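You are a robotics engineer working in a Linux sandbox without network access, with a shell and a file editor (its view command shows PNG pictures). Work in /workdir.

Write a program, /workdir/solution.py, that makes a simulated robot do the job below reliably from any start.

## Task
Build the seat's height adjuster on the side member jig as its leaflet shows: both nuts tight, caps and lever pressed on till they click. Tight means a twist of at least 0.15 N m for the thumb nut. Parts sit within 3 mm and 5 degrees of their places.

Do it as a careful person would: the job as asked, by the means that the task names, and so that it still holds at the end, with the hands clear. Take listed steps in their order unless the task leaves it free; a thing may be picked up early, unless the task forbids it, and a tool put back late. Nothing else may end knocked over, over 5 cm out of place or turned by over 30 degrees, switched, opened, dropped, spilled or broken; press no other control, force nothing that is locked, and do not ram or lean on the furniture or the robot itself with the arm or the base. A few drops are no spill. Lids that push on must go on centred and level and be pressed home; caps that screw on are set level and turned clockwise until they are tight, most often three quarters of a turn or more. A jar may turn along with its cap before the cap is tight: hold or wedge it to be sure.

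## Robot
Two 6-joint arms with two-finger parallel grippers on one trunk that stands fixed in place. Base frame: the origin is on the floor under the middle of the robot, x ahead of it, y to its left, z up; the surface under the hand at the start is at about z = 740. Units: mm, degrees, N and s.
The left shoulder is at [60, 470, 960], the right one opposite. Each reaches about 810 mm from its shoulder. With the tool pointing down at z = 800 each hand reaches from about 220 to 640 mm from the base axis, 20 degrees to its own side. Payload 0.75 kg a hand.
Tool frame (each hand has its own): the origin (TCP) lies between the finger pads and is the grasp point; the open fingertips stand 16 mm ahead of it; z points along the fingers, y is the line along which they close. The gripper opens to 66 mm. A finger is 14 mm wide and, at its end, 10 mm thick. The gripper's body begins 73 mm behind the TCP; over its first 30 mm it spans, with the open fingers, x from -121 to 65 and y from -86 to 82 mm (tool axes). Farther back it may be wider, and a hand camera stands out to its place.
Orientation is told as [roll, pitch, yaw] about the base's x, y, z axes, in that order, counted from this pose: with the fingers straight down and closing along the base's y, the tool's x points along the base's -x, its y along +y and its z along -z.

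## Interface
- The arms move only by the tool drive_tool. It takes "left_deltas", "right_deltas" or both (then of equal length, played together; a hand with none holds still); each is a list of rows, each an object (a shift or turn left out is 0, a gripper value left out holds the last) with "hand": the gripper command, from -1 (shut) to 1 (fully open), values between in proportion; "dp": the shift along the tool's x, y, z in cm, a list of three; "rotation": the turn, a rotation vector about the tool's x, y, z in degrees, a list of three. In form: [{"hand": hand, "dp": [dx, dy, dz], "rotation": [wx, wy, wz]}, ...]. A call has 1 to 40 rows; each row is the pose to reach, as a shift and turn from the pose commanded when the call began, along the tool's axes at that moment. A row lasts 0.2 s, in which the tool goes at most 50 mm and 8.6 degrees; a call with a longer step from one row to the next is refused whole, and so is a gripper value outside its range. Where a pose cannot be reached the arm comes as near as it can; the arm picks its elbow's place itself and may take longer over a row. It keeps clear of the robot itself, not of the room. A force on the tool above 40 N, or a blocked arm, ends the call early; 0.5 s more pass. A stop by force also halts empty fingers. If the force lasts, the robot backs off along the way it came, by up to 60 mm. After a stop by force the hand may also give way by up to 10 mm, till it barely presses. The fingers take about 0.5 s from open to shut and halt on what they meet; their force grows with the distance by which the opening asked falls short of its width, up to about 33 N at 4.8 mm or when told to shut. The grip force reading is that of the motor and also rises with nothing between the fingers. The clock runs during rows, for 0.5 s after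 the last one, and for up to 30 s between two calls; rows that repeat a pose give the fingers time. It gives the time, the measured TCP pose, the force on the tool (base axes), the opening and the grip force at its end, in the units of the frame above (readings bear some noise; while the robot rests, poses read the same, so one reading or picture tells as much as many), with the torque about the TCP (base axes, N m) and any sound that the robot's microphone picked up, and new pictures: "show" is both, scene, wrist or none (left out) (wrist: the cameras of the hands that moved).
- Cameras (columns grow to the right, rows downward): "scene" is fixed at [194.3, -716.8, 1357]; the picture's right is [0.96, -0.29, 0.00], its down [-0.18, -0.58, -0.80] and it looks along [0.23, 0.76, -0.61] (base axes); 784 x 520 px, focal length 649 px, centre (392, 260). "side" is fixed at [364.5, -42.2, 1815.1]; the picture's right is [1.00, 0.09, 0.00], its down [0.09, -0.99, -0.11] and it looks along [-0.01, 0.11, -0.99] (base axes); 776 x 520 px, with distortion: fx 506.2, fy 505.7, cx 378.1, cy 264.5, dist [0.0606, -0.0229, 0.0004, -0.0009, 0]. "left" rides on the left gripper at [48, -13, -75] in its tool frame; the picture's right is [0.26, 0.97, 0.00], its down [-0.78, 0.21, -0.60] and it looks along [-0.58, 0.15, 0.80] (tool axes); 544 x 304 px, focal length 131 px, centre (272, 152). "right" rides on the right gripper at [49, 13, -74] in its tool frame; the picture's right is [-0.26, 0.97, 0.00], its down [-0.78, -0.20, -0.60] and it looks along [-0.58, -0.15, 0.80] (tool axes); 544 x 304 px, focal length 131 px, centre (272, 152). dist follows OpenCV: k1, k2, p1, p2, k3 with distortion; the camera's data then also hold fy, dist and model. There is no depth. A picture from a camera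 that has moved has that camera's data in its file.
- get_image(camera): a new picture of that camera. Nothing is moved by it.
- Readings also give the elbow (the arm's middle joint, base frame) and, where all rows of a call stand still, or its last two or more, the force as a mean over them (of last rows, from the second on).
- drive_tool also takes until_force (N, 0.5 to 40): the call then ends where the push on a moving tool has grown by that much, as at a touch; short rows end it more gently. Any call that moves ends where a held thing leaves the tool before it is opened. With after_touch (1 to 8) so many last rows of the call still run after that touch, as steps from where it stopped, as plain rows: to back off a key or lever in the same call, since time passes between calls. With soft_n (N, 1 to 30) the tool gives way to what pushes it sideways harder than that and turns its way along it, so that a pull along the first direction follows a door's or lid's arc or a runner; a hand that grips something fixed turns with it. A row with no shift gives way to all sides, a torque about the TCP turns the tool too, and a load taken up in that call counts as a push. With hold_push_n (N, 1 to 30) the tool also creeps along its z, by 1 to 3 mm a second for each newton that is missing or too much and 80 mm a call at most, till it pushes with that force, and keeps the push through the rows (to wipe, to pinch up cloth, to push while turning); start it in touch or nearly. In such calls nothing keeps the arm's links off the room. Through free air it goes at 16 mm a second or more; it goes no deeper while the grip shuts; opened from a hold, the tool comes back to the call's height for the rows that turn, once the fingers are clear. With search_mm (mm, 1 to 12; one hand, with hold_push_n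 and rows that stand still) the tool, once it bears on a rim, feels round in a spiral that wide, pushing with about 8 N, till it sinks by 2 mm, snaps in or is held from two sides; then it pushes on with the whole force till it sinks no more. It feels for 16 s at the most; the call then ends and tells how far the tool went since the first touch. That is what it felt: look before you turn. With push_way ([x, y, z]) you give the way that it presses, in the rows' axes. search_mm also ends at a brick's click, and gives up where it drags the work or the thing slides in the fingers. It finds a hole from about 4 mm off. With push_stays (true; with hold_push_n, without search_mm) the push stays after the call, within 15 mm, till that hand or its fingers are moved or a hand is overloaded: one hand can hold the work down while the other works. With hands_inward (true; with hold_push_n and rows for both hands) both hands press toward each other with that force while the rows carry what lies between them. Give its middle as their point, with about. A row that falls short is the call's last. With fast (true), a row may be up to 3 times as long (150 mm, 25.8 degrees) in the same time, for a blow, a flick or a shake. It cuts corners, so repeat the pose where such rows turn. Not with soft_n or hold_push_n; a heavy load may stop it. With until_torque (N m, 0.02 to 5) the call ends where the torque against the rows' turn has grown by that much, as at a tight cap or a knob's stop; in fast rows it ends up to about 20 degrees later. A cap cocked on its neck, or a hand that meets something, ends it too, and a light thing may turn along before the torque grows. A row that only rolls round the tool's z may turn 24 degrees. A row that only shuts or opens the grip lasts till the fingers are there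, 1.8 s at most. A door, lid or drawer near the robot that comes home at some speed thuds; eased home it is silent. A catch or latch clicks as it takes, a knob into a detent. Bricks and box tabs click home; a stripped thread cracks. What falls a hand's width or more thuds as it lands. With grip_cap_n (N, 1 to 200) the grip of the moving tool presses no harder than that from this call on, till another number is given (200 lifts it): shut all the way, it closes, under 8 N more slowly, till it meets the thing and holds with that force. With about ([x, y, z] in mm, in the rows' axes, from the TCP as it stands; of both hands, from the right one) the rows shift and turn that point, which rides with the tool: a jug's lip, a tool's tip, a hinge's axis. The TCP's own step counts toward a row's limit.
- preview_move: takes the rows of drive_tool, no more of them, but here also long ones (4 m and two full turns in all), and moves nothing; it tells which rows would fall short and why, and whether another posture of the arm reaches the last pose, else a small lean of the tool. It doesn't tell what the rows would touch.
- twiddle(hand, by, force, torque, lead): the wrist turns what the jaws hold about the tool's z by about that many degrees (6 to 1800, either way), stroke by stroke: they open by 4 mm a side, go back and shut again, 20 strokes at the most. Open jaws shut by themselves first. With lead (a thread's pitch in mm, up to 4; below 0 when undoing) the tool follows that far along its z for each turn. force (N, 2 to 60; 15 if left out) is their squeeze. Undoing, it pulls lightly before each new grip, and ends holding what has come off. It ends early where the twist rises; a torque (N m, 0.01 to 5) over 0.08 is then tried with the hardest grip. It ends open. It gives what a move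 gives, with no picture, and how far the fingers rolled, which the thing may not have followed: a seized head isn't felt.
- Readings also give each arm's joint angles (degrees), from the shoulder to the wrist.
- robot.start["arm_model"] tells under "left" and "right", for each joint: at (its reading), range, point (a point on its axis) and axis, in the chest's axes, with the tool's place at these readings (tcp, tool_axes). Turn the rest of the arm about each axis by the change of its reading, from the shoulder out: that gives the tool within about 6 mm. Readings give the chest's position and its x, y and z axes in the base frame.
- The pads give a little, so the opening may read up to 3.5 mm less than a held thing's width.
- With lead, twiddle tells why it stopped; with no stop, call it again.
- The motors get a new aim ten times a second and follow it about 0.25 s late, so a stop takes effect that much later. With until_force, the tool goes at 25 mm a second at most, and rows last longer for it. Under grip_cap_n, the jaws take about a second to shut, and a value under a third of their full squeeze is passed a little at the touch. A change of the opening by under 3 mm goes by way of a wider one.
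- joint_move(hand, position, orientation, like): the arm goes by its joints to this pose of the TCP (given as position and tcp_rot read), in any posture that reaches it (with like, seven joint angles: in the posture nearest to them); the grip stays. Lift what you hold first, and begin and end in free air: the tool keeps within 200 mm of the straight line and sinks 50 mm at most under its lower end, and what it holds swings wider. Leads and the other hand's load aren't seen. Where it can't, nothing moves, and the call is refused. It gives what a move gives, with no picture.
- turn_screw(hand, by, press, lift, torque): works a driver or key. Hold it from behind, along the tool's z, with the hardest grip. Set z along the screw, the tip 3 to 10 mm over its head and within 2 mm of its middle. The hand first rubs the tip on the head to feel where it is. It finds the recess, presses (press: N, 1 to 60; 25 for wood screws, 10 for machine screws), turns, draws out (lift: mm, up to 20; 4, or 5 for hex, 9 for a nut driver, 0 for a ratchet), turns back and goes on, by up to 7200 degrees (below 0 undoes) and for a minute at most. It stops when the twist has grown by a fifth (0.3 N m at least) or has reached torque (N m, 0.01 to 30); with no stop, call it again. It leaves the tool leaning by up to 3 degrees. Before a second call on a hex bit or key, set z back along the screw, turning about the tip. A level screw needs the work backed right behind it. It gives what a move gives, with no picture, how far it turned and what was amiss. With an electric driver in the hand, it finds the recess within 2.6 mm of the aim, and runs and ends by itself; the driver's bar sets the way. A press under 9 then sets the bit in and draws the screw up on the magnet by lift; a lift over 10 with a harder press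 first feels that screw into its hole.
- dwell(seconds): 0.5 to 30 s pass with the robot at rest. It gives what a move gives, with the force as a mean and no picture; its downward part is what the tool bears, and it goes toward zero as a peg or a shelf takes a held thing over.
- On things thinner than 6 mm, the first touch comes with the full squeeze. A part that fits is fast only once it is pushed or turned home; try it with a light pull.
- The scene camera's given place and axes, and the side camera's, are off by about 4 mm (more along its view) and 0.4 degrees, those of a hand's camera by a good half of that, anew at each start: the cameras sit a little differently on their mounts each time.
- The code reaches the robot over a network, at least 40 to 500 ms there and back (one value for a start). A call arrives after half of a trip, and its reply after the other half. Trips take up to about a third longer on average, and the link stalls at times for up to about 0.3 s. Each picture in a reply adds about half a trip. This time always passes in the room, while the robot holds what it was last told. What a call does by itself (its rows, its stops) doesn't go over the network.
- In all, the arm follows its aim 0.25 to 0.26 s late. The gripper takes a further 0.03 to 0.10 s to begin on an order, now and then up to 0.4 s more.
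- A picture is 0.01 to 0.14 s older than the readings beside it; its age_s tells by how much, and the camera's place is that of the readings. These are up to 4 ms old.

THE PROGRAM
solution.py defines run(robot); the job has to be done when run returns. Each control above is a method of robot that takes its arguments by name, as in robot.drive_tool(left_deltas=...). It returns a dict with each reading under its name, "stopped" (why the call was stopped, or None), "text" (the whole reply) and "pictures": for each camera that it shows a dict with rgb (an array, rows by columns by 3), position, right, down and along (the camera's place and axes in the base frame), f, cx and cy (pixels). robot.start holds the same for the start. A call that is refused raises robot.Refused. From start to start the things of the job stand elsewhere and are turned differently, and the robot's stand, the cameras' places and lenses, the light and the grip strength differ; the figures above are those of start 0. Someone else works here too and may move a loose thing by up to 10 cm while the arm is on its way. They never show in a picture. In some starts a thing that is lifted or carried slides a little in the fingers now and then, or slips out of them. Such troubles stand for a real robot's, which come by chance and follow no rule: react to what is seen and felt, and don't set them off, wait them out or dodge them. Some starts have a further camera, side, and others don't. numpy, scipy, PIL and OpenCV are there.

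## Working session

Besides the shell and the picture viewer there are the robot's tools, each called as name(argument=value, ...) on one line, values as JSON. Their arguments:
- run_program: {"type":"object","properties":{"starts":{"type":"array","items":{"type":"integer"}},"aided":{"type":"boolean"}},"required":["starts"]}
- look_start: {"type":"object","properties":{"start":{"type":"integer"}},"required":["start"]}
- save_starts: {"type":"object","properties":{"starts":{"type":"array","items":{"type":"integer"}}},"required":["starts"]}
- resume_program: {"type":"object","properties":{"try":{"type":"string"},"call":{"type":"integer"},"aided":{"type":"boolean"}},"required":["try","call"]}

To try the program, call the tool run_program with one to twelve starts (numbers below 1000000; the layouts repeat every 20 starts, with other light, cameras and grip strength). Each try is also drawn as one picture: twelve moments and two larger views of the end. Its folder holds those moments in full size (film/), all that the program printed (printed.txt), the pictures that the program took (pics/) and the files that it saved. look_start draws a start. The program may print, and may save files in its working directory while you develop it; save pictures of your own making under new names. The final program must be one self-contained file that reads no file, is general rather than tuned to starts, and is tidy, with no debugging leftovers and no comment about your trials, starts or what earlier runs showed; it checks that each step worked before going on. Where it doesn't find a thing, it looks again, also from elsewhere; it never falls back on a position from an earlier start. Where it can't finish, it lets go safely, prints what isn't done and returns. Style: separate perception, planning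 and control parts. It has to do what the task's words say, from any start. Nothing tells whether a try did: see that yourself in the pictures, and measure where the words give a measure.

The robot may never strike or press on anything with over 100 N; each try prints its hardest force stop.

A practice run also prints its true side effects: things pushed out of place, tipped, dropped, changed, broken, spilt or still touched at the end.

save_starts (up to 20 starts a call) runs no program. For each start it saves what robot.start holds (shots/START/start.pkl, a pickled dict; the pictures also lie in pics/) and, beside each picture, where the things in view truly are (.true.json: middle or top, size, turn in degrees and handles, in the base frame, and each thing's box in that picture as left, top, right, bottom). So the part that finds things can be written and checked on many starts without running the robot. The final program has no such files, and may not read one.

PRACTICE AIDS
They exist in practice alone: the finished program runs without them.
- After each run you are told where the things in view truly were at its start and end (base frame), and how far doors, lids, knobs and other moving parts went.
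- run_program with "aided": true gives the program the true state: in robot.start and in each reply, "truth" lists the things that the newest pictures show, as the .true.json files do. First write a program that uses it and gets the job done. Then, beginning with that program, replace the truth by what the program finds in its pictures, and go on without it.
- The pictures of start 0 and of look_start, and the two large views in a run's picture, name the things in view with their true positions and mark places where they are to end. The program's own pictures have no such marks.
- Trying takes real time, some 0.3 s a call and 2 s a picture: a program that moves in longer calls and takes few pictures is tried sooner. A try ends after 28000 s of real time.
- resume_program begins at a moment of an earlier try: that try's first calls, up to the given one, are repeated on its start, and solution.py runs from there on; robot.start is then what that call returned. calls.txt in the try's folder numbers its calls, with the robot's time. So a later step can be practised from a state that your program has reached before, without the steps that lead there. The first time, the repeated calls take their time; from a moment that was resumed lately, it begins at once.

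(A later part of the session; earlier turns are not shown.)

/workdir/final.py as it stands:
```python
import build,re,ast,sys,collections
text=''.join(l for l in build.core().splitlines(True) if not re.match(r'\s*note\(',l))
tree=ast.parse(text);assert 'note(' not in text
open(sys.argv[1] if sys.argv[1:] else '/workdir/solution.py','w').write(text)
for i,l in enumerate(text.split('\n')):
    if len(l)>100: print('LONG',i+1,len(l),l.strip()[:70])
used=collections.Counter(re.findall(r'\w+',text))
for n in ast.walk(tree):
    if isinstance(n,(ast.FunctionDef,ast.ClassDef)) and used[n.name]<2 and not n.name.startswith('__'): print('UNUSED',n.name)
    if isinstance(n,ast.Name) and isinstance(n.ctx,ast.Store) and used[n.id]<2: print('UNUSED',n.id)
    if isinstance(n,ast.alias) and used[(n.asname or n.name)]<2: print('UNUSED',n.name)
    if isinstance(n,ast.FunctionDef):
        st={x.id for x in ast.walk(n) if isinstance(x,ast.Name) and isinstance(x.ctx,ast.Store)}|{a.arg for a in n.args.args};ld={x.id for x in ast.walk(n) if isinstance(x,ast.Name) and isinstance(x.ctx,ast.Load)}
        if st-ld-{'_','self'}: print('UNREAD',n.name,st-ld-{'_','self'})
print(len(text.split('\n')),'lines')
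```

```bash
cd /workdir && cp -r src src_046 && python3 final.py /tmp/fin.py; cat src/s0_common.py src/s1_shapes.py
```

```text
LONG 335 101 return tuple((x, 0, height, yaw, 22) for x in places for height in (-1
LONG 531 103 return cv2.remap(self.colours, *np.moveaxis(pixels.astype(np.float32),
LONG 801 101 """The level pose at which a part's rim best follows the edges in a vi
LONG 814 105 stamp[cells.imag.astype(int), cells.real.astype(int)] = (normals[on_ri
LONG 859 101 fit = (view.brass if self.kind is LYING_NUT else view).fit(shape, at, 
LONG 912 102 (part.kind.shape, part.pose) for part in self.loose + self.mounted if 
LONG 982 102 return part.agreement + told * (0.2 if part.shows_bore(view) == part.k
LONG 992 102 """Takes a loose part's pose afresh from a view; gives the part, or No
LONG 1003 103 if best.agreement > 0.48 and (best.kind is not part.kind or best.kind.
LONG 1020 104 """Doubts a part whose edges a near view does not show; forgets it if 
LONG 1124 104 spin = rough + wrapped(np.arctan2(change[1, 0] - change[0, 1], change[
LONG 1152 102 """Points on the fingers' ends at an opening, and on the rest of the h
LONG 1198 103 return grid[cells[..., 1].clip(0, grid.shape[0] - 1), cells[..., 0].cl
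LONG 1305 101 self.hands = np.array([self.hand(*grasp) for grasp in zip(x, y, height
LONG 1358 101 """A small part that comes off the jig's top gets into its gaps, a bus
LONG 1450 103 places.append(self.costs(side, goal, self.spins, rise, self.PLACE_PLAY
LONG 1456 104 roundabout = (holds + (holds + onward[:, None]).min(0, initial=np.inf)
LONG 1530 103 self.lens = carry(inverse(read_pose(rig.reply, side)), rig.reply["pict
LONG 1687 102 """Comes down to a pose, again if need be, until these points of the t
LONG 1769 103 """Adds what a view shows of the jig to the calibration; it may be sou
LONG 1800 105 arm.move(hand_pose(jig_x + x, jig_y + y * arm.sign, z, yaw * DEG * arm
LONG 2012 103 part = Part(kind, level_pose(*place[:2, 3], leg.rest[2, 3], yaw_of(pla
LONG 2023 102 """Sets the load on its resting place, or lets it go just above if the
LONG 2069 102 """Brings the load's holes just over their pins, or a little aside; gi
LONG 2292 103 NUT_SEATS = [Seat(NUT, f"nut on the {name} stud", level_pose(*stud, ME
LONG 2294 101 LEVER_SEAT = Seat(LEVER, "lever", level_pose(*SHAFT, MEMBER_TOP + 30, 
UNUSED run
2400 lines
"""Builds the seat height adjuster on the side member jig, as its leaflet shows.

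Perception  finds the jig and the parts in the hand cameras' pictures, and calibrates the
            arms against the jig.
Planning    chooses the hand, the grasp and the way for each part.
Control     moves the soft arms and works the grippers.
The job     takes the leaflet's steps in their order and checks each one.

Lengths are in mm and angles in radians. A pose is a 4 x 4 matrix; a twist is a shift followed
by a rotation vector.
"""
from contextlib import suppress
from copy import copy
from dataclasses import dataclass, field, replace
from functools import cached_property
from itertools import product

import cv2
import numpy as np
from scipy.spatial.transform import Rotation

DEG = np.pi / 180
SIDES = ("left", "right")
TABLE_Z = 740.0
TOOL_DOWN = np.diag([-1.0, 1.0, -1.0])


class Trouble(Exception):
    """A step did not work as planned."""


class Hopeless(Trouble):
    """A step cannot be done, however often it is tried."""


# ======================================================================================
# Geometry
# ======================================================================================

def turn(vector):
    return cv2.Rodrigues(np.asarray(vector, float))[0]


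def pose(position=(0, 0, 0), axes=np.eye(3)):
    matrix = np.eye(4)
    matrix[:3, :3], matrix[:3, 3] = axes, position
    return matrix


def level_pose(x, y, z, yaw=0.0):
    return pose((x, y, z), turn((0, 0, yaw)))


def inverse(matrix):
    return pose(-matrix[:3, :3].T @ matrix[:3, 3], matrix[:3, :3].T)


def carry(matrix, points):
    return np.asarray(points, float) @ matrix[:3, :3].T + matrix[:3, 3]


def raised(matrix, height):
    return pose((0, 0, height)) @ matrix


def twisted(matrix, twist):
    """The pose after a twist along its own axes."""
    return matrix @ pose(twist[:3], turn(twist[3:]))


def twist_between(first, second):
    step = inverse(first) @ second
    return np.r_[step[:3, 3], Rotation.from_matrix(step[:3, :3]).as_rotvec()]


def adjoint(matrix):
    """Maps twists from the frame of a pose to the frame that the pose is given in."""
    axes = matrix[:3, :3]
    return np.block([[axes, np.cross(matrix[:3, 3], axes.T).T], [np.zeros((3, 3)), axes]])


def yaw_of(matrix):
    return np.arctan2(matrix[1, 0], matrix[0, 0])


def wrapped(angle):
    return (angle + np.pi) % (2 * np.pi) - np.pi


def unit(vectors):
    return vectors / (np.linalg.norm(vectors, axis=-1, keepdims=True) + 1e-12)


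def spread(shift, angle):
    """Covariance of a twist from its standard deviations in mm and degrees."""
    return np.diag(np.r_[np.ones(3) * shift, np.ones(3) * np.asarray(angle) * DEG] ** 2)


def read_pose(reply, side):
    axes = Rotation.from_euler("xyz", reply[side + "_tcp_rot"], degrees=True).as_matrix()
    return pose(reply[side + "_position"], axes @ TOOL_DOWN)


class Kinematics:
    """An arm with a ball wrist. Joints: waist, shoulder, elbow, forearm, pitch, roll."""

    def __init__(self, start, side):
        model = start["arm_model"][side]
        points = np.array(model["point"]) + np.round(start["chest position"])
        self.shoulder = points[1]
        self.upper_arm = np.linalg.norm(points[3] - points[1])
        self.forearm = np.linalg.norm(points[5] - points[3])
        self.longest_span = self.upper_arm + self.forearm
        self.hand = np.linalg.norm(np.subtract(model["tcp"], model["point"][5]))

    def frames(self, joints):
        """The tool's pose, and the twist that each joint gives, in the base frame."""
        axes, point, twists = np.eye(3), self.shoulder, []
        lengths = (0, self.upper_arm, self.forearm, 0, self.hand, 0)
        for angle, axis, length in zip(joints, (2, 1, 1, 2, 1, 2), lengths):
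            twists.append((point, axes[:, axis]))
            axes = axes @ turn(np.eye(3)[axis] * angle)
            point = point + length * axes[:, 2]
        points, directions = np.swapaxes(twists, 0, 1)
        return pose(point, axes), np.vstack([np.cross(points, directions).T, directions.T])

    def tool(self, joints):
        return self.frames(joints)[0]

    def wrist(self, tools):
        """From the shoulder to the wrist."""
        return tools[..., :3, 3] - self.hand * tools[..., :3, 2] - self.shoulder

    def joints(self, tools):
        """The elbow-up posture for poses; beyond its reach the arm is stretched toward them."""
        wrist = self.wrist(tools)
        x, y, z = np.moveaxis(wrist, -1, 0)
        a, b, span = self.upper_arm, self.forearm, np.linalg.norm(wrist, axis=-1)
        waist, slope = np.arctan2(y, x), np.arctan2(np.hypot(x, y), z)
        upper = slope - np.arccos(np.minimum(1, (a * a + span * span - b * b) / (2 * a * span)))
        lower = slope + np.arccos(np.minimum(1, (b * b + span * span - a * a) / (2 * b * span)))
        forward, left, up = np.moveaxis(tools[..., :3, :3], (-2, -1), (0, 1))
        outward = np.cos(waist) * forward + np.sin(waist) * left
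        aside = np.cos(waist) * left - np.sin(waist) * forward
        across = np.cos(lower) * outward - np.sin(lower) * up
        along = np.sin(lower) * outward + np.cos(lower) * up
        return np.stack([waist, upper, lower - upper, np.arctan2(aside[2], across[2]),
                         np.arccos(np.clip(along[2], -1, 1)), np.arctan2(along[1], -along[0])], -1)

    def leverage(self, joints):
        """The wrist's distance ahead of the shoulder and of the elbow, in half metres."""
        outer = self.forearm * np.sin(joints[..., 1] + joints[..., 2])
        return np.stack([outer + self.upper_arm * np.sin(joints[..., 1]), outer], -1) / 500


# ======================================================================================
# Perception: shapes of the jig, the parts and the fingers
# ======================================================================================

def disc(x, y, radius, first=0, last=360):
    angles = np.linspace(first, last, 48, endpoint=last - first < 360) * DEG
    return np.c_[x + radius * np.cos(angles), y + radius * np.sin(angles)]


def box(x0, x1, y0, y1):
    return np.array([(x0, y0), (x1, y0), (x1, y1), (x0, y1)], float)


def hull(*outlines):
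    return cv2.convexHull(np.vstack(outlines).astype(np.float32))[:, 0].astype(float)


def along_outline(outline, spacing):
    """Evenly spaced points on a closed outline, and its direction at each."""
    sides = np.roll(outline, -1, axis=0) - outline
    ends = np.r_[0, np.cumsum(np.linalg.norm(sides, axis=1))]
    count = max(8, int(ends[-1] / spacing))
    places = (np.arange(count) + 0.5) * ends[-1] / count
    index = np.searchsorted(ends, places) - 1
    directions = unit(sides[index])
    return outline[index] + directions * (places - ends[index])[:, None], directions


class Shape:
    """Flat-topped layers on a common foot: a height map, and points on the edges to look for.

    A layer is (outline, top, edges); a later one replaces the earlier ones where it lies.
    edges names the ends of its wall that show in a picture: "rim", "foot" or both. The walls
    may begin at an overhang, above a narrower foot that does not show.
    """
    CELL = 0.25
    stance = pose()

    def __init__(self, layers, spacing=2.0, overhang=0.0):
        outlines = np.vstack([layer[0] for layer in layers])
        self.corner = outlines.min(0) - 2
        size = np.ceil((outlines.max(0) + 2 - self.corner) / self.CELL).astype(int)
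        self.heights = np.zeros(size[::-1], np.float32)
        for outline, top, _ in layers:
            cells = np.round((outline - self.corner) / self.CELL * 16).astype(np.int32)
            cv2.fillPoly(self.heights, [cells], float(top), shift=4)
        self.core = cv2.erode(self.heights, np.ones((5, 5)))
        self.top = self.length = float(self.heights.max())
        points, directions = [], []
        for outline, _, edges in layers:
            places, ways = along_outline(np.asarray(outline, float), spacing)
            beside = [self.height_at(places + step * ways[:, ::-1] * (1, -1))
                      for step in (-0.4, 0.4)]
            low, high = np.sort(beside, axis=0)
            wall = high > low + 0.1
            for name, level in (("rim", high), ("foot", np.maximum(low, overhang))):
                if name in edges:
                    points.append(np.c_[places, level][wall])
                    directions.append(np.c_[ways, 0 * level][wall])
        self.points, self.directions = np.vstack(points), np.vstack(directions)
        self.showing = len(self.points)
        self.outlines = [np.asarray(outline, float) for outline, top, _ in layers if top > 0]
        self.middle = (outlines.min(0) + outlines.max(0)) / 2
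        self.radius = np.linalg.norm(outlines - self.middle, axis=1).max()

    def height_at(self, places, heights=None):
        cells = np.round((places[..., :2] - self.corner) / self.CELL).astype(int)
        rows, columns = self.heights.shape
        heights = self.heights if heights is None else heights
        return heights[cells[..., 1].clip(0, rows - 1), cells[..., 0].clip(0, columns - 1)]

    def hides(self, points, eye):
        """Which points lie behind the shape as seen from the eye, all in the shape's frame."""
        levels = np.arange(0.5, self.top, 1.0)
        share = (levels - points[:, 2:]) / np.maximum(eye[2] - points[:, 2:], 1)
        places = points[:, None] + share[..., None] * (eye - points)[:, None]
        return ((self.height_at(places, self.core) > levels) & (share > 0)).any(1)


class Toppled(Shape):
    """A round part that is heeled over toward x, made of drums (radius, foot, top) and a bore.

    Of its points those on its outline show, and those on its top face where that is in sight.
    """

    def __init__(self, drums, bore, heel):
        widest, _, length = drums[-1]
        half = length / 2 + 0.15
        super().__init__([(box(-half, half + 1, -widest, widest), 2 * widest + 0.2, "rim")])
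        self.drums, self.length = drums, length
        self.stance = pose((0, 0, widest + 0.1), turn((0, heel, 0))) @ pose((0, 0, -half))
        ring = np.insert(disc(0, 0, 1), 2, 0, axis=1)
        points = [bore * ring[::3] + (0, 0, length)]
        directions = [np.cross((0, 0, 1), ring[::3])]
        for radius, foot, top in drums:
            for z in (foot, *np.arange(foot + 1, top, 1.4), top):
                points.append(radius * ring + (0, 0, z))
                directions.append(np.cross((0, 0, 1), ring) if z in (foot, top)
                                  else 0 * ring + (0, 0, 1))
        self.points, self.showing = carry(self.stance, np.vstack(points)), 90
        self.directions = np.vstack(directions) @ self.stance[:3, :3].T

    def hides(self, points, eye):
        points = carry(inverse(self.stance), points)
        rays = carry(inverse(self.stance), eye) - points
        nearest = -(points * rays)[:, :2].sum(1) / (rays[:, :2] ** 2).sum(1)
        inside = np.zeros(len(points), bool)
        for radius, foot, top in self.drums:
            ends = (np.array([[foot + 0.03], [top - 0.03]]) - points[:, 2]) / (rays[:, 2] + 1e-9)
            passing = points + rays * np.clip(nearest, *np.sort(ends, axis=0))[:, None]
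            inside |= np.linalg.norm(passing[:, :2], axis=1) < radius - 0.03
        return inside & ~((points[:, 2] > self.length - 0.1) & (unit(rays)[:, 2] > 0.3))


# The jig's frame: origin on the table under its middle, x away from the rail, y to the front pivot.
BASE_TOP, BASE_END = 10.0, 149.6
MEMBER_TOP = BASE_TOP + 16
LINK_TOP = MEMBER_TOP + 8.3
PIN_TOP = MEMBER_TOP + 20
RATCHET_TOP = MEMBER_TOP + 29.8
STUD_TOP = MEMBER_TOP + 40
REAR_PIN, FRONT_PIN = (30, -85), (30, 115)
REAR_RAIL_PIN, FRONT_RAIL_PIN = (-65, -115), (-65, 85)
STUDS = ((66, -6), (-6, -6))
MEMBER_OUTLINE = np.array([
    (8.7, 145.9), (4.3, 60.5), (-23.7, 20.4), (-23.7, -41.3), (-2.2, -71.0), (-2.0, -129.7),
    (61.2, -129.6), (83.7, -60.4), (83.7, 30.8), (66.0, 70.4), (57.5, 146.1)])


def jig_shape():
    layers = [(box(-89.5, 89.5, -BASE_END, BASE_END), BASE_TOP, "rim"),
              (box(-79.8, -50.3, -145.1, 139.9), MEMBER_TOP - 0.4, "rim"),
              (MEMBER_OUTLINE, MEMBER_TOP - 0.2, "rim"),
              (disc(35.8, 61.9, 10.9), BASE_TOP, "rim"),
              (disc(45.9, -112.1, 5.9), BASE_TOP, "rim")]
    layers += [(disc(x, y, 4.7), BASE_TOP + 0.55, "rim") for x in (-32, 82) for y in (-140, 140)]
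    layers += [(box(-69, -61, y - 2.5, y + 2.5), MEMBER_TOP - 0.2, "rim")
               for y in range(-85, 48, 11)]
    for pin in (REAR_RAIL_PIN, FRONT_RAIL_PIN):
        layers += [(disc(*pin, 11.7), MEMBER_TOP + 2, "rim"), (disc(*pin, 8), MEMBER_TOP + 9, "")]
    for pin in (REAR_PIN, FRONT_PIN, REAR_RAIL_PIN, FRONT_RAIL_PIN):
        layers += [(disc(*pin, 5), PIN_TOP - 2, ""), (disc(*pin, 3.3), PIN_TOP, "rim")]
    for stud in STUDS:
        layers += [(disc(*stud, 4), STUD_TOP - 1, ""), (disc(*stud, 2.9), STUD_TOP, "rim")]
    return Shape(layers, spacing=3.5)


JIG = jig_shape()
BOTH = "rim foot"
LINK_EYES = ((-49.8, 0, 0), (49.8, 0, 0))


def link_shape(*extras):
    """A bar with an eye at either end; the origin lies midway."""
    layers = [(box(-49.8, 49.8, -10.9, 10.9), 6, BOTH), *extras]
    for radius, top, edges in ((15.85, 6, BOTH), (8.6, 0, "rim")):
        layers += [(disc(x, 0, radius), top, edges) for x in (-49.8, 49.8)]
    return Shape(layers)


def ratchet_shape():
    layers = [(disc(0, 0, 26.7), 29.8, BOTH)]
    layers += [(hull(disc(0, 6, 10.6), disc(x, 12, 10.6)), 29.8, "rim") for x in (-36, 36)]
    layers += [(disc(x, 12, 4.65), 0, "rim") for x in (-36, 36)]
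    return Shape(layers + [(box(-3.8, 3.8, -5.6, 5.6), 40.7, "rim")], overhang=11.7)


def lever_shape():
    handle = hull(*[disc(x, y, 9) for x in (74, 119) for y in (-4.7, 4.7)])
    return Shape([(box(0, 70, -9.5, 9.5), 10, BOTH), (handle, 9.5, BOTH),
                  (disc(0, 0, 18.8), 16, BOTH), (disc(0, 0, 13.3), 11, "rim"),
                  (box(-6.9, 6.9, -4.9, 4.9), 0, "rim")])


def round_shape(*steps, overhang=0.0):
    return Shape([(disc(0, 0, radius), top, edges) for radius, top, edges in steps], 1.5, overhang)


def link_grips(*places):
    return tuple((x, 0, height, yaw, 22) for x in places for height in (-1.5, 1) for yaw in (0, 180))


def sector_grips(radius, width):
    x, y = disc(-49.8, 0, radius, -107.5, -107.5)[0]
    return tuple((x, y, height, yaw, width) for height in (-1.5, 1) for yaw in (72.5, -107.5))


def yellow(plan):
    return (plan.blue < -0.1) & (plan.red > 0.03) & (plan.red < 0.6)


def grey(plan):
    return ~plan.table & (plan.blue > 0.05) & (plan.red < 0.35)


@dataclass(eq=False)
class Kind:
    """A kind of part. Its frame lies at its foot."""
    name: str
    count: int
    shape: Shape
    colour: object          # picks its cells from a Plan
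    grips: tuple            # (x, y, height of the fingertips, degrees of the hand's yaw, width)
    period: float = 0.0     # the turn after which it looks the same; 0 if it is round
    bulk: float = 7.0       # the height at which its outline shows best
    stored: float = 0.0     # how far above the table it is laid out
    balance: tuple = (0, 0)  # where its weight acts
    holes: tuple = ((0, 0, 0),)
    pushes: tuple = ()      # like grips: where the fingertips press it home
    sag: float = 0.0        # how far its weight may draw the arm down
    spares: tuple = ()      # grips off its balance, for when there is no room for the others
    tugs: tuple = ()        # grips that would not bear it, but serve to slide it within reach
    slides: tuple = ()      # the steps by which it can slide and stay on its pad's two ribs
    bored: bool = None      # whether its top is open, where that tells how it lies
    righted: object = None  # for a toppled part: the kind that tipping it back about y makes of it
    tipping: float = 90 * DEG   # and by how much

    @property
    def large(self):
        """Whether it can lie askew across other things, rather than topple."""
        return self.shape.radius > 30

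    @property
    def tumbles(self):
        """Whether it has to be tipped farther than a hand can lean."""
        return self.tipping > 120 * DEG

    @cached_property
    def spins(self):
        """The turns about its upright axis that leave it looking the same."""
        return np.array([level_pose(0, 0, 0, yaw) for yaw in
                         np.arange(0, 2 * np.pi - 0.01, self.period or 15 * DEG)])


BUSH = Kind("pivot bush", 2,
            round_shape((12, 2.3, "rim"), (8, 9, BOTH), (7, 10, ""), (5.25, 0, "rim")),
            lambda plan: (abs(plan.blue) < 0.08) & (plan.red > 0.08) & (plan.red < 0.35),
            ((0, 0, 3.7, 0, 16),), bulk=3)
CAP = Kind("retaining cap", 4, round_shape((11.8, 12.5, BOTH), (10, 14, "rim")),
           lambda plan: (plan.red > 0.45) & (plan.blue > -0.35), ((0, 0, 4.0, 0, 24),),
           pushes=((0, 0, 14, 0, 0),), bored=False)
NUT = Kind("thumb nut", 2, round_shape((10.6, 16, BOTH), (4.1, 0, "rim"), overhang=4),
           lambda plan: yellow(plan) | (~plan.table & (plan.shade > 0.25) & (plan.blue < 0.05)),
           ((0, 0, 5.0, 0, 21.5),), bulk=8, bored=True)
HUB_CAP = Kind("hub cap", 1, round_shape((12.8, 12.3, BOTH), (11, 14, "rim")),
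               lambda plan: grey(plan) & (plan.shade > -0.35), ((0, 0, 6.5, 0, 26),),
               pushes=((0, 0, 14, 0, 0),))
FRONT_LINK = Kind("front link", 1, link_shape(), lambda plan: grey(plan) & (plan.shade < -0.5),
                  link_grips(-12, 0, 12), spares=link_grips(-24, 24),
                  period=np.pi, bulk=4, stored=12, holes=LINK_EYES)
TOOTHED_LINK = Kind(
    "toothed link", 1,
    link_shape((hull(disc(-49.8, 0, 15.6), disc(-49.8, 0, 49.5, -131, -84)), 6, BOTH),
               (np.vstack([(-49.8, 0), disc(-49.8, 0, 52, -131, -84)]), 6, "")),
    yellow, link_grips(-20, -10), spares=link_grips(0, 12, 24), tugs=sector_grips(21, 35.5),
    slides=(level_pose(-13, -27, 0, 20 * DEG), level_pose(-8, -19, 0, 14 * DEG),
            level_pose(0, -38, 0), level_pose(0, -28, 0)),
    period=2 * np.pi, bulk=4, stored=12, balance=(-22, -8), holes=LINK_EYES)
RATCHET = Kind("ratchet unit", 1, ratchet_shape(), grey,
               tuple((0, 0, 31, k * 90, (12, 8)[k % 2]) for k in range(4))
               + tuple((0, 0, 17, yaw + half, 53) for yaw in range(-30, 31, 15)
                       for half in (0, 180)),
               period=2 * np.pi, bulk=24, holes=((-36, 12, 0), (36, 12, 0)), sag=9)
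LEVER = Kind("height lever", 1, lever_shape(), lambda plan: grey(plan) & (plan.shade < -0.15),
             tuple((x, 0, 2.5, yaw, 19) for x in (38, 50) for yaw in (0, 180))
             + tuple((0, 0, 5, yaw, 37.6) for yaw in (-30, 30, 150, 210)),
             spares=tuple((92, 0, 2.5, yaw, 27.4) for yaw in (0, 180)),
             period=2 * np.pi, balance=(50, 0),
             pushes=tuple((0, 0, 16, yaw, 29) for yaw in range(0, 360, 15)))
KINDS = (BUSH, CAP, NUT, HUB_CAP, FRONT_LINK, TOOTHED_LINK, RATCHET, LEVER)
FAINT = (BUSH, CAP, HUB_CAP)    # their rims may blur into one


def lying(kind, shape, length, diameter):
    grips = tuple((-1, 0, 3.5, yaw, length if yaw % 180 else diameter) for yaw in (0, 180, 90, 270))
    return replace(kind, shape=shape, grips=grips, period=2 * np.pi, bored=None, righted=kind)


def grips_across(x, height, width):
    return tuple((x, 0, height, yaw, width) for yaw in (0, 180))


NUT_DRUMS = ((7.5, 0.2, 3.8), (10.6, 3.8, 15.7))
LYING_NUT = lying(NUT, Toppled(NUT_DRUMS, 4.1, 90 * DEG), 16, 21.5)
HEELED_NUT = replace(LYING_NUT, shape=Toppled(NUT_DRUMS, 4.1, 52 * DEG), bored=True,
                     grips=grips_across(0, 4.5, 21.5), tipping=52 * DEG)
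UPTURNED_NUT = replace(NUT, shape=round_shape((10.6, 12, BOTH), (7.5, 16, ""), (4.1, 0, "rim")),
                       grips=grips_across(-2, 1.5, 21.5), righted=LYING_NUT)
LYING_CAP = lying(CAP, Toppled(((10.6, 0.2, 1.5), (11.8, 1.5, 13.8)), 5, -90 * DEG), 14, 24)
UPTURNED_CAP = replace(CAP, shape=round_shape((11.8, 14, BOTH), (5, 0, "rim"), overhang=1.5),
                       grips=grips_across(-1, 3, 24), bored=True, righted=CAP, tipping=np.pi)
UPTURNED_BUSH = replace(BUSH, shape=round_shape((12, 10, "rim"), (5.25, 0, "rim"), overhang=7.7),
                        grips=grips_across(-1, 4, 24), bulk=9, righted=BUSH, tipping=np.pi)
POSTURES = {NUT: (NUT, UPTURNED_NUT, HEELED_NUT, LYING_NUT), CAP: (CAP, UPTURNED_CAP, LYING_CAP),
            BUSH: (BUSH, UPTURNED_BUSH)}

# What a part that is taken for one kind may turn out to be: seen from above, and from aslant.
FROM_ABOVE = {kind: (kind if kind is UPTURNED_NUT else NUT, HEELED_NUT, LYING_NUT)
              for kind in POSTURES[NUT]} | dict.fromkeys(POSTURES[CAP], POSTURES[CAP])
FROM_ASLANT = {kind: pair for pair in ((NUT, UPTURNED_NUT), POSTURES[BUSH]) for kind in pair}

FINGERTIP_Z = 17.5
PINCH = np.array([1, 0, FINGERTIP_Z])
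CAMERA_PLACE = {"left": (47.65, -12.6, -74.25), "right": (47.65, 12.6, -74.25)}


class Fingers:
    """The fingers at one opening, in the tool's frame: their outline's edges, and their bulk."""

    def __init__(self, gap):
        face = gap / 2 + 0.16
        tip, heel = (7.78, face, FINGERTIP_Z), (-1.82, face, FINGERTIP_Z)
        back = (7.78, face + 2.33, FINGERTIP_Z)
        lines = ((tip, heel, 5, 0.8), (heel, (-18.09, face + 4.33, -30), 16, 0.8),
                 (back, (15.64, face + 17.81, -20), 12, 0.55))
        points = np.vstack([np.add(a, np.subtract(b, a) * np.linspace(1 / n, end, n)[:, None])
                            for a, b, n, end in lines])
        ways = np.vstack([np.tile(unit(np.subtract(b, a)), (n, 1)) for a, b, n, _ in lines])
        self.points = np.vstack([points, points * (1, -1, 1)])
        self.directions = np.vstack([ways, ways * (1, -1, 1)])
        blade = np.array([tip, heel, back, (-29, face + 7, -60), (20, face + 4, -40),
                          (20, face + 27, -42), (-29, face + 28, -60)])
        drum = np.array([(x, face + y, z) for y in (4, 42) for x, z in
                         ((28, -47), (23, -38), (5, -37), (-45, -70), (28, -66))])
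        self.hulls = [hull * (1, sign, 1) for hull in (blade, drum) for sign in (1, -1)]
```

```bash
cd /workdir && cat src/s2_vision.py src/s5_control.py
```

```text
# ======================================================================================
# Perception: pictures, and fitting shapes to them
# ======================================================================================

@dataclass
class Fit:
    """A shape's pose in a camera's frame, and what the picture's edges say of it."""
    pose: np.ndarray
    seen: int = 0
    agreement: float = 0.0
    information: np.ndarray = field(default_factory=lambda: np.zeros((6, 6)))
    pull: np.ndarray = field(default_factory=lambda: np.zeros(6))


class View:
    """A hand camera's picture, with the joints that were read beside it."""
    EDGE_NOISE = 0.6

    def __init__(self, picture, side, joints, gap):
        self.rgb, self.side, self.joints, self.gap = picture["rgb"], side, joints, gap
        self.focal = picture["f"]
        self.centre = np.array([picture["cx"], picture["cy"]]) - 0.5
        red, green, blue = np.moveaxis(self.rgb.astype(np.float32), 2, 0)
        self.channels = np.dstack([0.3 * red + 0.59 * green + 0.11 * blue,
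                                   0.7 * (red - green), 0.5 * (blue - green)])
        self.covered = np.zeros(self.rgb.shape[:2], np.uint8)
        self.camera = None

    @cached_property
    def colours(self):
        """Logarithms relative to the green table's: shade, and tints toward red and blue."""
        red, green, blue = np.moveaxis(np.log(self.rgb.astype(np.float32) + 4), 2, 0)
        colours = np.dstack([green, red - green, blue - green])
        samples = colours[::3, ::3][(self.covered[::3, ::3] == 0) & (green[::3, ::3] > 4)]
        greenness = -samples[:, 1] - samples[:, 2]
        table = (greenness > 0.18) & (greenness < 0.5) & (samples[:, 1] < 0.08)
        return colours - np.median(samples[table] if table.any() else samples, axis=0)

    @cached_property
    def brass(self):
        """This view with only the outlines of yellow things, without their glints."""
        yellowness = np.clip(-self.colours[..., 2], 0.15, 0.45).astype(np.float32)
        yellowness = cv2.morphologyEx(yellowness, cv2.MORPH_CLOSE, np.ones((3, 3)))
        view = copy(self)
        view.channels = np.dstack([133 * cv2.GaussianBlur(yellowness, (0, 0), 0.7)] * 3)
        return view

    def colours_at(self, pixels):
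        return cv2.remap(self.colours, *np.moveaxis(pixels.astype(np.float32), 2, 0), cv2.INTER_LINEAR)

    def pixels(self, points):
        return self.focal * points[..., :2] / np.maximum(points[..., 2:], 3) + self.centre

    def cover_fingers(self, mount):
        for hull in Fingers(self.gap).hulls:
            corners = np.round(self.pixels(carry(inverse(mount), hull))).astype(np.int32)
            cv2.fillConvexPoly(self.covered, cv2.convexHull(corners), 1)
        self.covered = cv2.dilate(self.covered, np.ones((5, 5)))

    def shows(self, points):
        """Which points of the camera's frame lie in the picture and beside the fingers."""
        size = np.array(self.covered.shape[::-1])
        places = np.round(self.pixels(points)).astype(int)
        inside = (points[..., 2] > 10) & ((places > 2) & (places < size - 3)).all(-1)
        places = places.clip(0, size - 1)
        return inside & (self.covered[places[..., 1], places[..., 0]] == 0)

    def nearest_edges(self, places, normals, reach):
        """The way along each normal to the likeliest edge, and whether there is one."""
        steps = np.arange(-reach - 1, reach + 1.01, 0.5)
        profile = 0
        for aside in (-1, 0, 1):
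            line = (places + aside * normals[:, ::-1] * (-1, 1))[:, None]
            line = (line + normals[:, None] * steps[:, None]).astype(np.float32)
            profile = profile + cv2.remap(self.channels, line[..., 0], line[..., 1],
                                          cv2.INTER_CUBIC, borderMode=cv2.BORDER_REPLICATE) / 3
        slope = np.linalg.norm(profile[:, 2:] - profile[:, :-2], axis=2)
        before, here, after, steps = slope[:, :-2], slope[:, 1:-1], slope[:, 2:], steps[2:-2]
        score = np.minimum(here, 40) ** 0.7 * np.exp(-0.5 * (steps / (0.6 * reach)) ** 2)
        score *= (here >= after) & (here > before) & (here > 4)
        best = (np.arange(len(places)), score.argmax(1))
        bend = np.minimum(before[best] - 2 * here[best] + after[best], -1e-6)
        return steps[best[1]] + 0.25 * (before[best] - after[best]) / bend, score[best] > 0

    def visible(self, shape, at, others=()):
        if isinstance(shape, Fingers):
            return np.ones(len(shape.points), bool)
        keep = self.shows(points := carry(at, shape.points))
        for other, other_at in [(shape, at), *others]:
            back = inverse(other_at)
            keep[keep] = ~other.hides(carry(back, points[keep]), back[:3, 3])
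        return keep

    def fit(self, shape, expected, covariance, reaches=(4, 3, 2, 1.5), others=(), first=None):
        """Moves a shape from its expected pose onto the edges; others may hide it."""
        at, prior = expected if first is None else first, np.linalg.inv(covariance)
        for reach in reaches:
            keep = self.visible(shape, at, others)
            if keep.sum() < 8:
                return Fit(expected)
            points = shape.points[keep]
            places = self.pixels(carry(at, points))
            ways = unit(self.pixels(carry(at, points + 0.1 * shape.directions[keep])) - places)
            normals = ways[:, ::-1] * (1, -1)
            distances, found = self.nearest_edges(places, normals, reach)
            goals = (places * normals).sum(1) + distances
            for softness in (0.6, 0.35, 0.25, 0.25):
                seen = carry(at, points)
                flat = seen[:, :2] / seen[:, 2:]
                misses = goals - ((self.focal * flat + self.centre) * normals).sum(1)
                slopes = np.c_[normals, -(flat * normals).sum(1)] * self.focal / seen[:, 2:]
                slopes = slopes @ at[:3, :3]
                slopes = np.c_[slopes, np.cross(points, slopes)]
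                weights = found / (self.EDGE_NOISE * (1 + (misses / (softness * reach)) ** 2)) ** 2
                information = slopes.T @ (slopes * weights[:, None])
                pull = slopes.T @ (weights * misses)
                step = np.linalg.solve(information + prior,
                                       pull - prior @ twist_between(expected, at))
                at = twisted(at, step)
        agreement = (found & (abs(misses) < 0.7)).mean()
        return Fit(at, len(points), agreement, information, pull - information @ step)


class Calibration:
    """How the arms and their cameras truly stand, and where the jig is, from all views so far.

    For each arm: six joint offsets, the sag of shoulder and elbow, and the twist of the camera
    on its mount. For the jig: x, y, z and yaw.
    """
    ARM_SPREAD = np.r_[np.full(6, 2 * DEG), 0.5 * DEG, 0.5 * DEG, [2.0] * 3, [0.25 * DEG] * 3]
    JIG_SPREAD = np.array([200, 200, 0.3, 10 * DEG])
    UNMODELLED = spread(0.25, 0.07)

    def __init__(self, start, kinematics):
        self.kinematics = kinematics
        self.usual = np.r_[np.zeros(28), 390, 0, TABLE_Z, 0]
        self.prior = np.diag(np.r_[self.ARM_SPREAD, self.ARM_SPREAD, self.JIG_SPREAD] ** -2.0)
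        self.values, self.covariance = self.usual.copy(), np.linalg.inv(self.prior)
        self.sightings, self.mounts = [], {}
        for side in SIDES:
            picture = start["pictures"][side]
            axes = np.transpose([picture[name] for name in ("right", "down", "along")])
            axes = Rotation.from_matrix(read_pose(start, side)[:3, :3].T @ axes).as_matrix()
            self.mounts[side] = pose(CAMERA_PLACE[side], axes)

    @staticmethod
    def span(side):
        first = 14 * SIDES.index(side)
        return slice(first, first + 14)

    @property
    def jig(self):
        return level_pose(*self.values[-4:])

    def mount(self, side):
        return twisted(self.mounts[side], self.values[self.span(side)][8:])

    def true_joints(self, side, joints):
        values = self.values[self.span(side)]
        true = joints + values[:6]
        true[..., 1:3] += values[6:8] * self.kinematics[side].leverage(joints)
        return true

    def tool(self, side, joints):
        """Where the tool truly is at these readings."""
        return self.kinematics[side].tool(self.true_joints(side, joints))

    def place_camera(self, view):
        """Gives a view its camera's pose, as far as it is known now."""
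        view.camera = self.tool(view.side, view.joints) @ self.mount(view.side)
        return view.camera

    def readings(self, side, tool):
        """The joint readings at which the tool truly has this pose."""
        wanted = joints = self.kinematics[side].joints(tool)
        for _ in range(2):
            joints = joints + wanted - self.true_joints(side, joints)
        return joints

    def predict(self, side, joints=None):
        """The jig's pose in the camera (without joints: the tool's), and its slopes."""
        mount, slopes = self.mount(side), np.zeros((6, len(self.values)))
        arm, at = slopes[:, self.span(side)], inverse(mount)
        if joints is not None:
            kinematics, jig = self.kinematics[side], self.jig
            tool, twists = kinematics.frames(self.true_joints(side, joints))
            at = inverse(tool @ mount) @ jig
            arm[:, :6] = -adjoint(inverse(jig)) @ twists
            arm[:, 6:8] = arm[:, 1:3] * kinematics.leverage(joints)
            slopes[:3, -4:-1], slopes[5, -1] = jig[:3, :3].T, 1
        arm[:, 8:] = -adjoint(inverse(at))
        return at, slopes

    def wobble(self, side, at):
        """What the model misses in one view, as a covariance of the twist of a thing seen."""
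        into = adjoint(inverse(self.mount(side) @ at))
        return into @ self.UNMODELLED @ into.T

    def expect(self, side, joints=None):
        at, slopes = self.predict(side, joints)
        return at, slopes @ self.covariance @ slopes.T + self.wobble(side, at)

    def add(self, side, joints, fit):
        blur = np.eye(6) + fit.information @ self.wobble(side, fit.pose)
        self.sightings.append((side, joints, fit.pose, np.linalg.solve(blur, fit.information),
                               np.linalg.solve(blur, fit.pull)))
        self.solve()

    def forget(self, side):
        self.sightings = [sighting for sighting in self.sightings if sighting[0] != side]
        self.solve()

    def solve(self):
        for _ in range(3 if len(self.sightings) < 16 else 1):
            information, pull = self.prior.copy(), self.prior @ (self.usual - self.values)
            for side, joints, seen, weight, own_pull in self.sightings:
                at, slopes = self.predict(side, joints)
                miss = twist_between(at, seen)
                trust = 1 / (1 + miss @ weight @ miss / 40) if len(self.sightings) > 16 else 1
                information += trust * slopes.T @ weight @ slopes
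                pull += trust * slopes.T @ (weight @ miss + own_pull)
            self.covariance = np.linalg.inv(information)
            self.values = self.values + self.covariance @ pull


# ======================================================================================
# Control
# ======================================================================================

class Rig:
    """The robot, its latest readings and what is known of its errors."""

    def __init__(self, robot):
        self.robot, self.reply, self.clicked = robot, robot.start, False
        kinematics = {side: Kinematics(robot.start, side) for side in SIDES}
        self.calibration = Calibration(robot.start, kinematics)
        self.arms = {side: Arm(self, side, kinematics[side]) for side in SIDES}
        self.active = self.arms[SIDES[0]]

    def call(self, control, **arguments):
        try:
            self.reply = getattr(self.robot, control)(**arguments)
        except self.robot.Refused as refusal:
            raise Trouble(f"{control} was refused: {refusal}") from refusal
        self.listen(self.reply)
        return self.reply

    def picture(self, side):
        reply = self.robot.get_image(camera=side)
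        self.listen(reply)
        return reply["pictures"][side]

    def listen(self, reply):
        sounds = str(reply.get("heard", ""))
        self.clicked = "snap" in sounds or "click" in sounds or self.clicked and "pop" not in sounds

    def use(self, side):
        """Gives one arm the room over the table."""
        for arm in self.arms.values():
            if arm.side != side and not arm.parked:
                arm.park()
        self.active = self.arms[side]
        self.active.parked = False
        return self.active


class Arm:
    """Moves one soft arm.

    Friction lets a joint rest anywhere in a band round its aim, so an aim lies ahead of its
    goal by half that band. `command` is the pose last commanded, or None where the robot has
    changed it.
    """
    ROW_SHIFT, ROW_TURN, ROW_ROLL, MOST_ROWS = 45.0, 8 * DEG, 22 * DEG, 40
    GENTLE, FIRM = 9, 200

    def __init__(self, rig, side, kinematics):
        self.rig, self.side, self.kinematics = rig, side, kinematics
        self.calibration = rig.calibration
        self.sign = 1 if side == "left" else -1
        self.command, self.opening, self.parked = None, 66, False
        self.lens = carry(inverse(read_pose(rig.reply, side)), rig.reply["pictures"][side]["position"])

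    # ---- readings

    @property
    def joints(self):
        return self.kinematics.joints(read_pose(self.rig.reply, self.side))

    @property
    def tool(self):
        return self.calibration.tool(self.side, self.joints)

    @property
    def gap(self):
        return self.rig.reply[self.side + "_finger_gap"]

    @property
    def holding(self):
        return self.gap > 3 and self.opening == 0

    @property
    def force(self):
        return np.array(self.rig.reply[self.side + "_wrist_force"])

    @property
    def twist(self):
        """The torque against a clockwise roll of the tool, in N m."""
        return -self.tool[:3, 2] @ self.rig.reply[self.side + "_ft_torque"]

    def look(self):
        """A view taken with the arm at rest."""
        for _ in range(4):
            picture = self.rig.picture(self.side)
            lens = carry(read_pose(self.rig.reply, self.side), self.lens)
            note('   drift', np.linalg.norm(picture["position"] - lens))
            if np.linalg.norm(picture["position"] - lens) < 1:
                break
            self.rig.call("dwell", seconds=0.6)
        view = View(picture, self.side, self.joints, self.gap)
        view.cover_fingers(self.calibration.mount(self.side))
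        self.calibration.place_camera(view)
        return view

    # ---- friction

    def aim(self, joints, lean):
        """The aim under which the arm rests at these joints, leaning from -1 to 1 in each band."""
        load = self.kinematics.leverage(joints)[0]
        droop = np.array([0, 0.2 - 1.65 * load, -0.35, 0, 0, 0])
        band = np.array([0.16, 0.45 + 0.75 * load, 0.4, 0.12, 0.16, 0.19])
        return joints + (droop + lean * band) * DEG

    @property
    def lean(self):
        if self.command is None:
            return np.zeros(6)
        middle = self.aim(self.joints, 0)
        return (self.kinematics.joints(self.command) - middle) / (self.aim(self.joints, 1) - middle)

    # ---- commands

    def row(self, twist=np.zeros(6), gap=None):
        row = {"dp": (twist[:3] / 10).tolist(), "rotation": (twist[3:] / DEG).tolist()}
        if gap is not None:
            row["hand"], self.opening = float(np.clip(gap / 33 - 1, -1, 1)), gap
        return row

    def drive(self, rows, **options):
        reply = self.rig.call("drive_tool", **{self.side + "_deltas": rows}, **options)
        if reply["stopped"] or "hold_push_n" in options or "out of reach" in reply["text"]:
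            self.command = None
        return reply

    def send(self, aims, gap=None, **options):
        """Plays a list of joint aims; tells why it was stopped, if it was."""
        known = self.command is not None
        before = self.command if known else self.kinematics.tool(self.aim(self.joints, 0))
        poses, last = [], before
        for aim in aims:
            step = twist_between(last, self.kinematics.tool(aim))
            count = int(1 + max(np.linalg.norm(step[:3]) / self.ROW_SHIFT,
                                np.linalg.norm(step[3:]) / self.ROW_TURN))
            poses += [twisted(last, step * (k + 1) / count) for k in range(count)]
            last = poses[-1]
        for first in range(0, len(poses), self.MOST_ROWS):
            batch = poses[first:first + self.MOST_ROWS]
            rows = [self.row(twist_between(before, at), gap) for at in batch]
            stopped = self.drive(rows, **options)["stopped"]
            if stopped:
                return stopped
            before = batch[-1]
        self.command = last if known and self.command is not None else None
        return None

    def only_let_go(self, stopped):
        """Whether a stop says no more than that open fingers have parted from a thing."""
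        return bool(stopped) and self.opening > 0 and "left the tool" in stopped

    def check(self, stopped):
        if stopped:
            raise Trouble(f"the {self.side} arm was stopped: {stopped}")

    def set_command(self, aim):
        """Commands a near aim outright, which is more exact than rows and makes it known again."""
        tool = self.kinematics.tool(aim)
        angles = Rotation.from_matrix(tool[:3, :3] @ TOOL_DOWN).as_euler("xyz", degrees=True)
        try:
            reply = self.rig.call("joint_move", hand=self.side, position=tool[:3, 3].tolist(),
                                  orientation=angles.tolist(),
                                  like=list(self.rig.reply[self.side + "_joint angles"]))
        except Trouble:
            return self.send([aim])
        self.command = None if reply["stopped"] else tool
        return reply["stopped"]

    def aims_along(self, path):
        aims, lean, last = [], self.lean.clip(-1, 1), self.joints
        for joints in path:
            lean = np.clip(lean + (joints - last) / (0.1 * DEG), -1, 1)
            aims.append(self.aim(joints, lean))
            last = joints
        return aims + aims[-1:]

    def posture(self, tool):
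        """The readings for a true pose, or for one nearer by, so that the elbow stays bent."""
        joints = self.calibration.readings(self.side, within_reach(self.kinematics, tool, 605))
        return self.kinematics.joints(within_reach(self.kinematics, self.kinematics.tool(joints)))

    def move(self, *tools, gap=None, pace=36.0):
        """Goes through these true poses in free air, easing in and out of each."""
        for _ in range(2):
            path = [self.joints]
            for tool in tools:
                path += sweep(self.kinematics, path[-1], self.posture(tool), pace)
            aims = self.aims_along(path[1:])
            stopped = self.send(aims, gap)
            if not self.only_let_go(stopped):
                break
        self.check(stopped)
        if self.command is None:
            self.set_command(aims[-1])

    def way_to(self, tool):
        """The true poses that a move to this one passes, close together."""
        path = [self.joints] + sweep(self.kinematics, self.joints, self.posture(tool), 10)
        return np.array([self.calibration.tool(self.side, joints) for joints in path])

    @staticmethod
    def aloft(tool):
        """The pose at the height at which an empty hand travels."""
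        tips = carry(tool, (3, 0, FINGERTIP_Z))[2]
        return raised(tool, max(0, TRAVEL_Z - tips))

    def park(self):
        self.move(self.aloft(self.tool), hand_pose(350, 480 * self.sign, 950))
        self.parked = True

    def approach(self, tool, points, across, along, rise=7.0):
        """Comes down to a pose, again if need be, until these points of the tool are close enough."""
        offset = np.zeros(3)
        for attempt in range(10):
            goal = pose(offset) @ tool
            for step in (raised(goal, rise), goal):
                self.check(self.set_command(self.aims_along([self.posture(step)])[0]))
            misses = carry(tool, points) - carry(self.tool, points)
            miss, slack = misses.mean(0), 1 + 0.02 * attempt * (attempt + 3)
            note('   approach', attempt, miss, np.linalg.norm(misses[:, :2], axis=1).max())
            if (np.linalg.norm(misses[:, :2], axis=1).max() < across * slack
                    and abs(miss[2]) < along * slack):
                return
            if miss[2] < -rise:
                break
            offset = np.clip(offset + miss / min(attempt + 2.5, 4), -6, 6)
        raise Trouble(f"the {self.side} hand did not get to its place")

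    def lower(self, depth):
        """Goes on straight down; a joint that is under way keeps the lead of its aim."""
        start, lean = self.joints, self.lean
        step = self.calibration.readings(self.side, raised(self.tool, -depth)) - start
        way = np.sign(step) * (abs(step) > 0.1 * DEG)
        lean = np.where(way == 0, lean, way * np.clip(way * lean, 0.7, 1.5))
        if depth < 12:
            self.set_command(self.aim(start + step, lean))
        else:
            shares = np.linspace(0, 1, 2 + int(depth / 4))[1:]
            self.send([self.aim(start + share * step, lean) for share in (*shares, 1)])

    def push(self, force, rows=3, **options):
        """Presses straight down for a while."""
        way = (self.tool[2, :3] * -1).tolist()
        return self.drive([self.row()] * rows, hold_push_n=force, push_way=way, **options)

    def open(self, gap):
        self.drive([self.row(gap=gap)])

    def grip(self, force=FIRM):
        self.drive([self.row(gap=0)], grip_cap_n=force)

    def hold(self, tool):
        """Aims at a near pose, whatever its roll, for the arm to creep to while its wrist rolls.

        Half the friction is gone then.
        """
        joints = self.joints
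        goal = np.r_[self.calibration.readings(self.side, tool)[:5], joints[5]]
        aim = self.aim(goal, 0.5 * np.clip((goal - joints) / (0.15 * DEG), -1, 1))
        if self.command is None:
            self.set_command(aim)
        else:
            self.check(self.send([aim]))

    def roll_to(self, angle):
        """Turns the last joint alone."""
        for _ in range(2):
            way = np.eye(6)[5] * (angle - self.joints[5])
            shares = np.linspace(0, 1, 2 + int(abs(way[5]) / self.ROW_ROLL))[1:]
            if self.command is not None:
                self.command = twisted(self.command, way)
            stopped = self.drive([self.row(way * share) for share in shares])["stopped"]
            if not self.only_let_go(stopped):
                break
        self.check(stopped)
```

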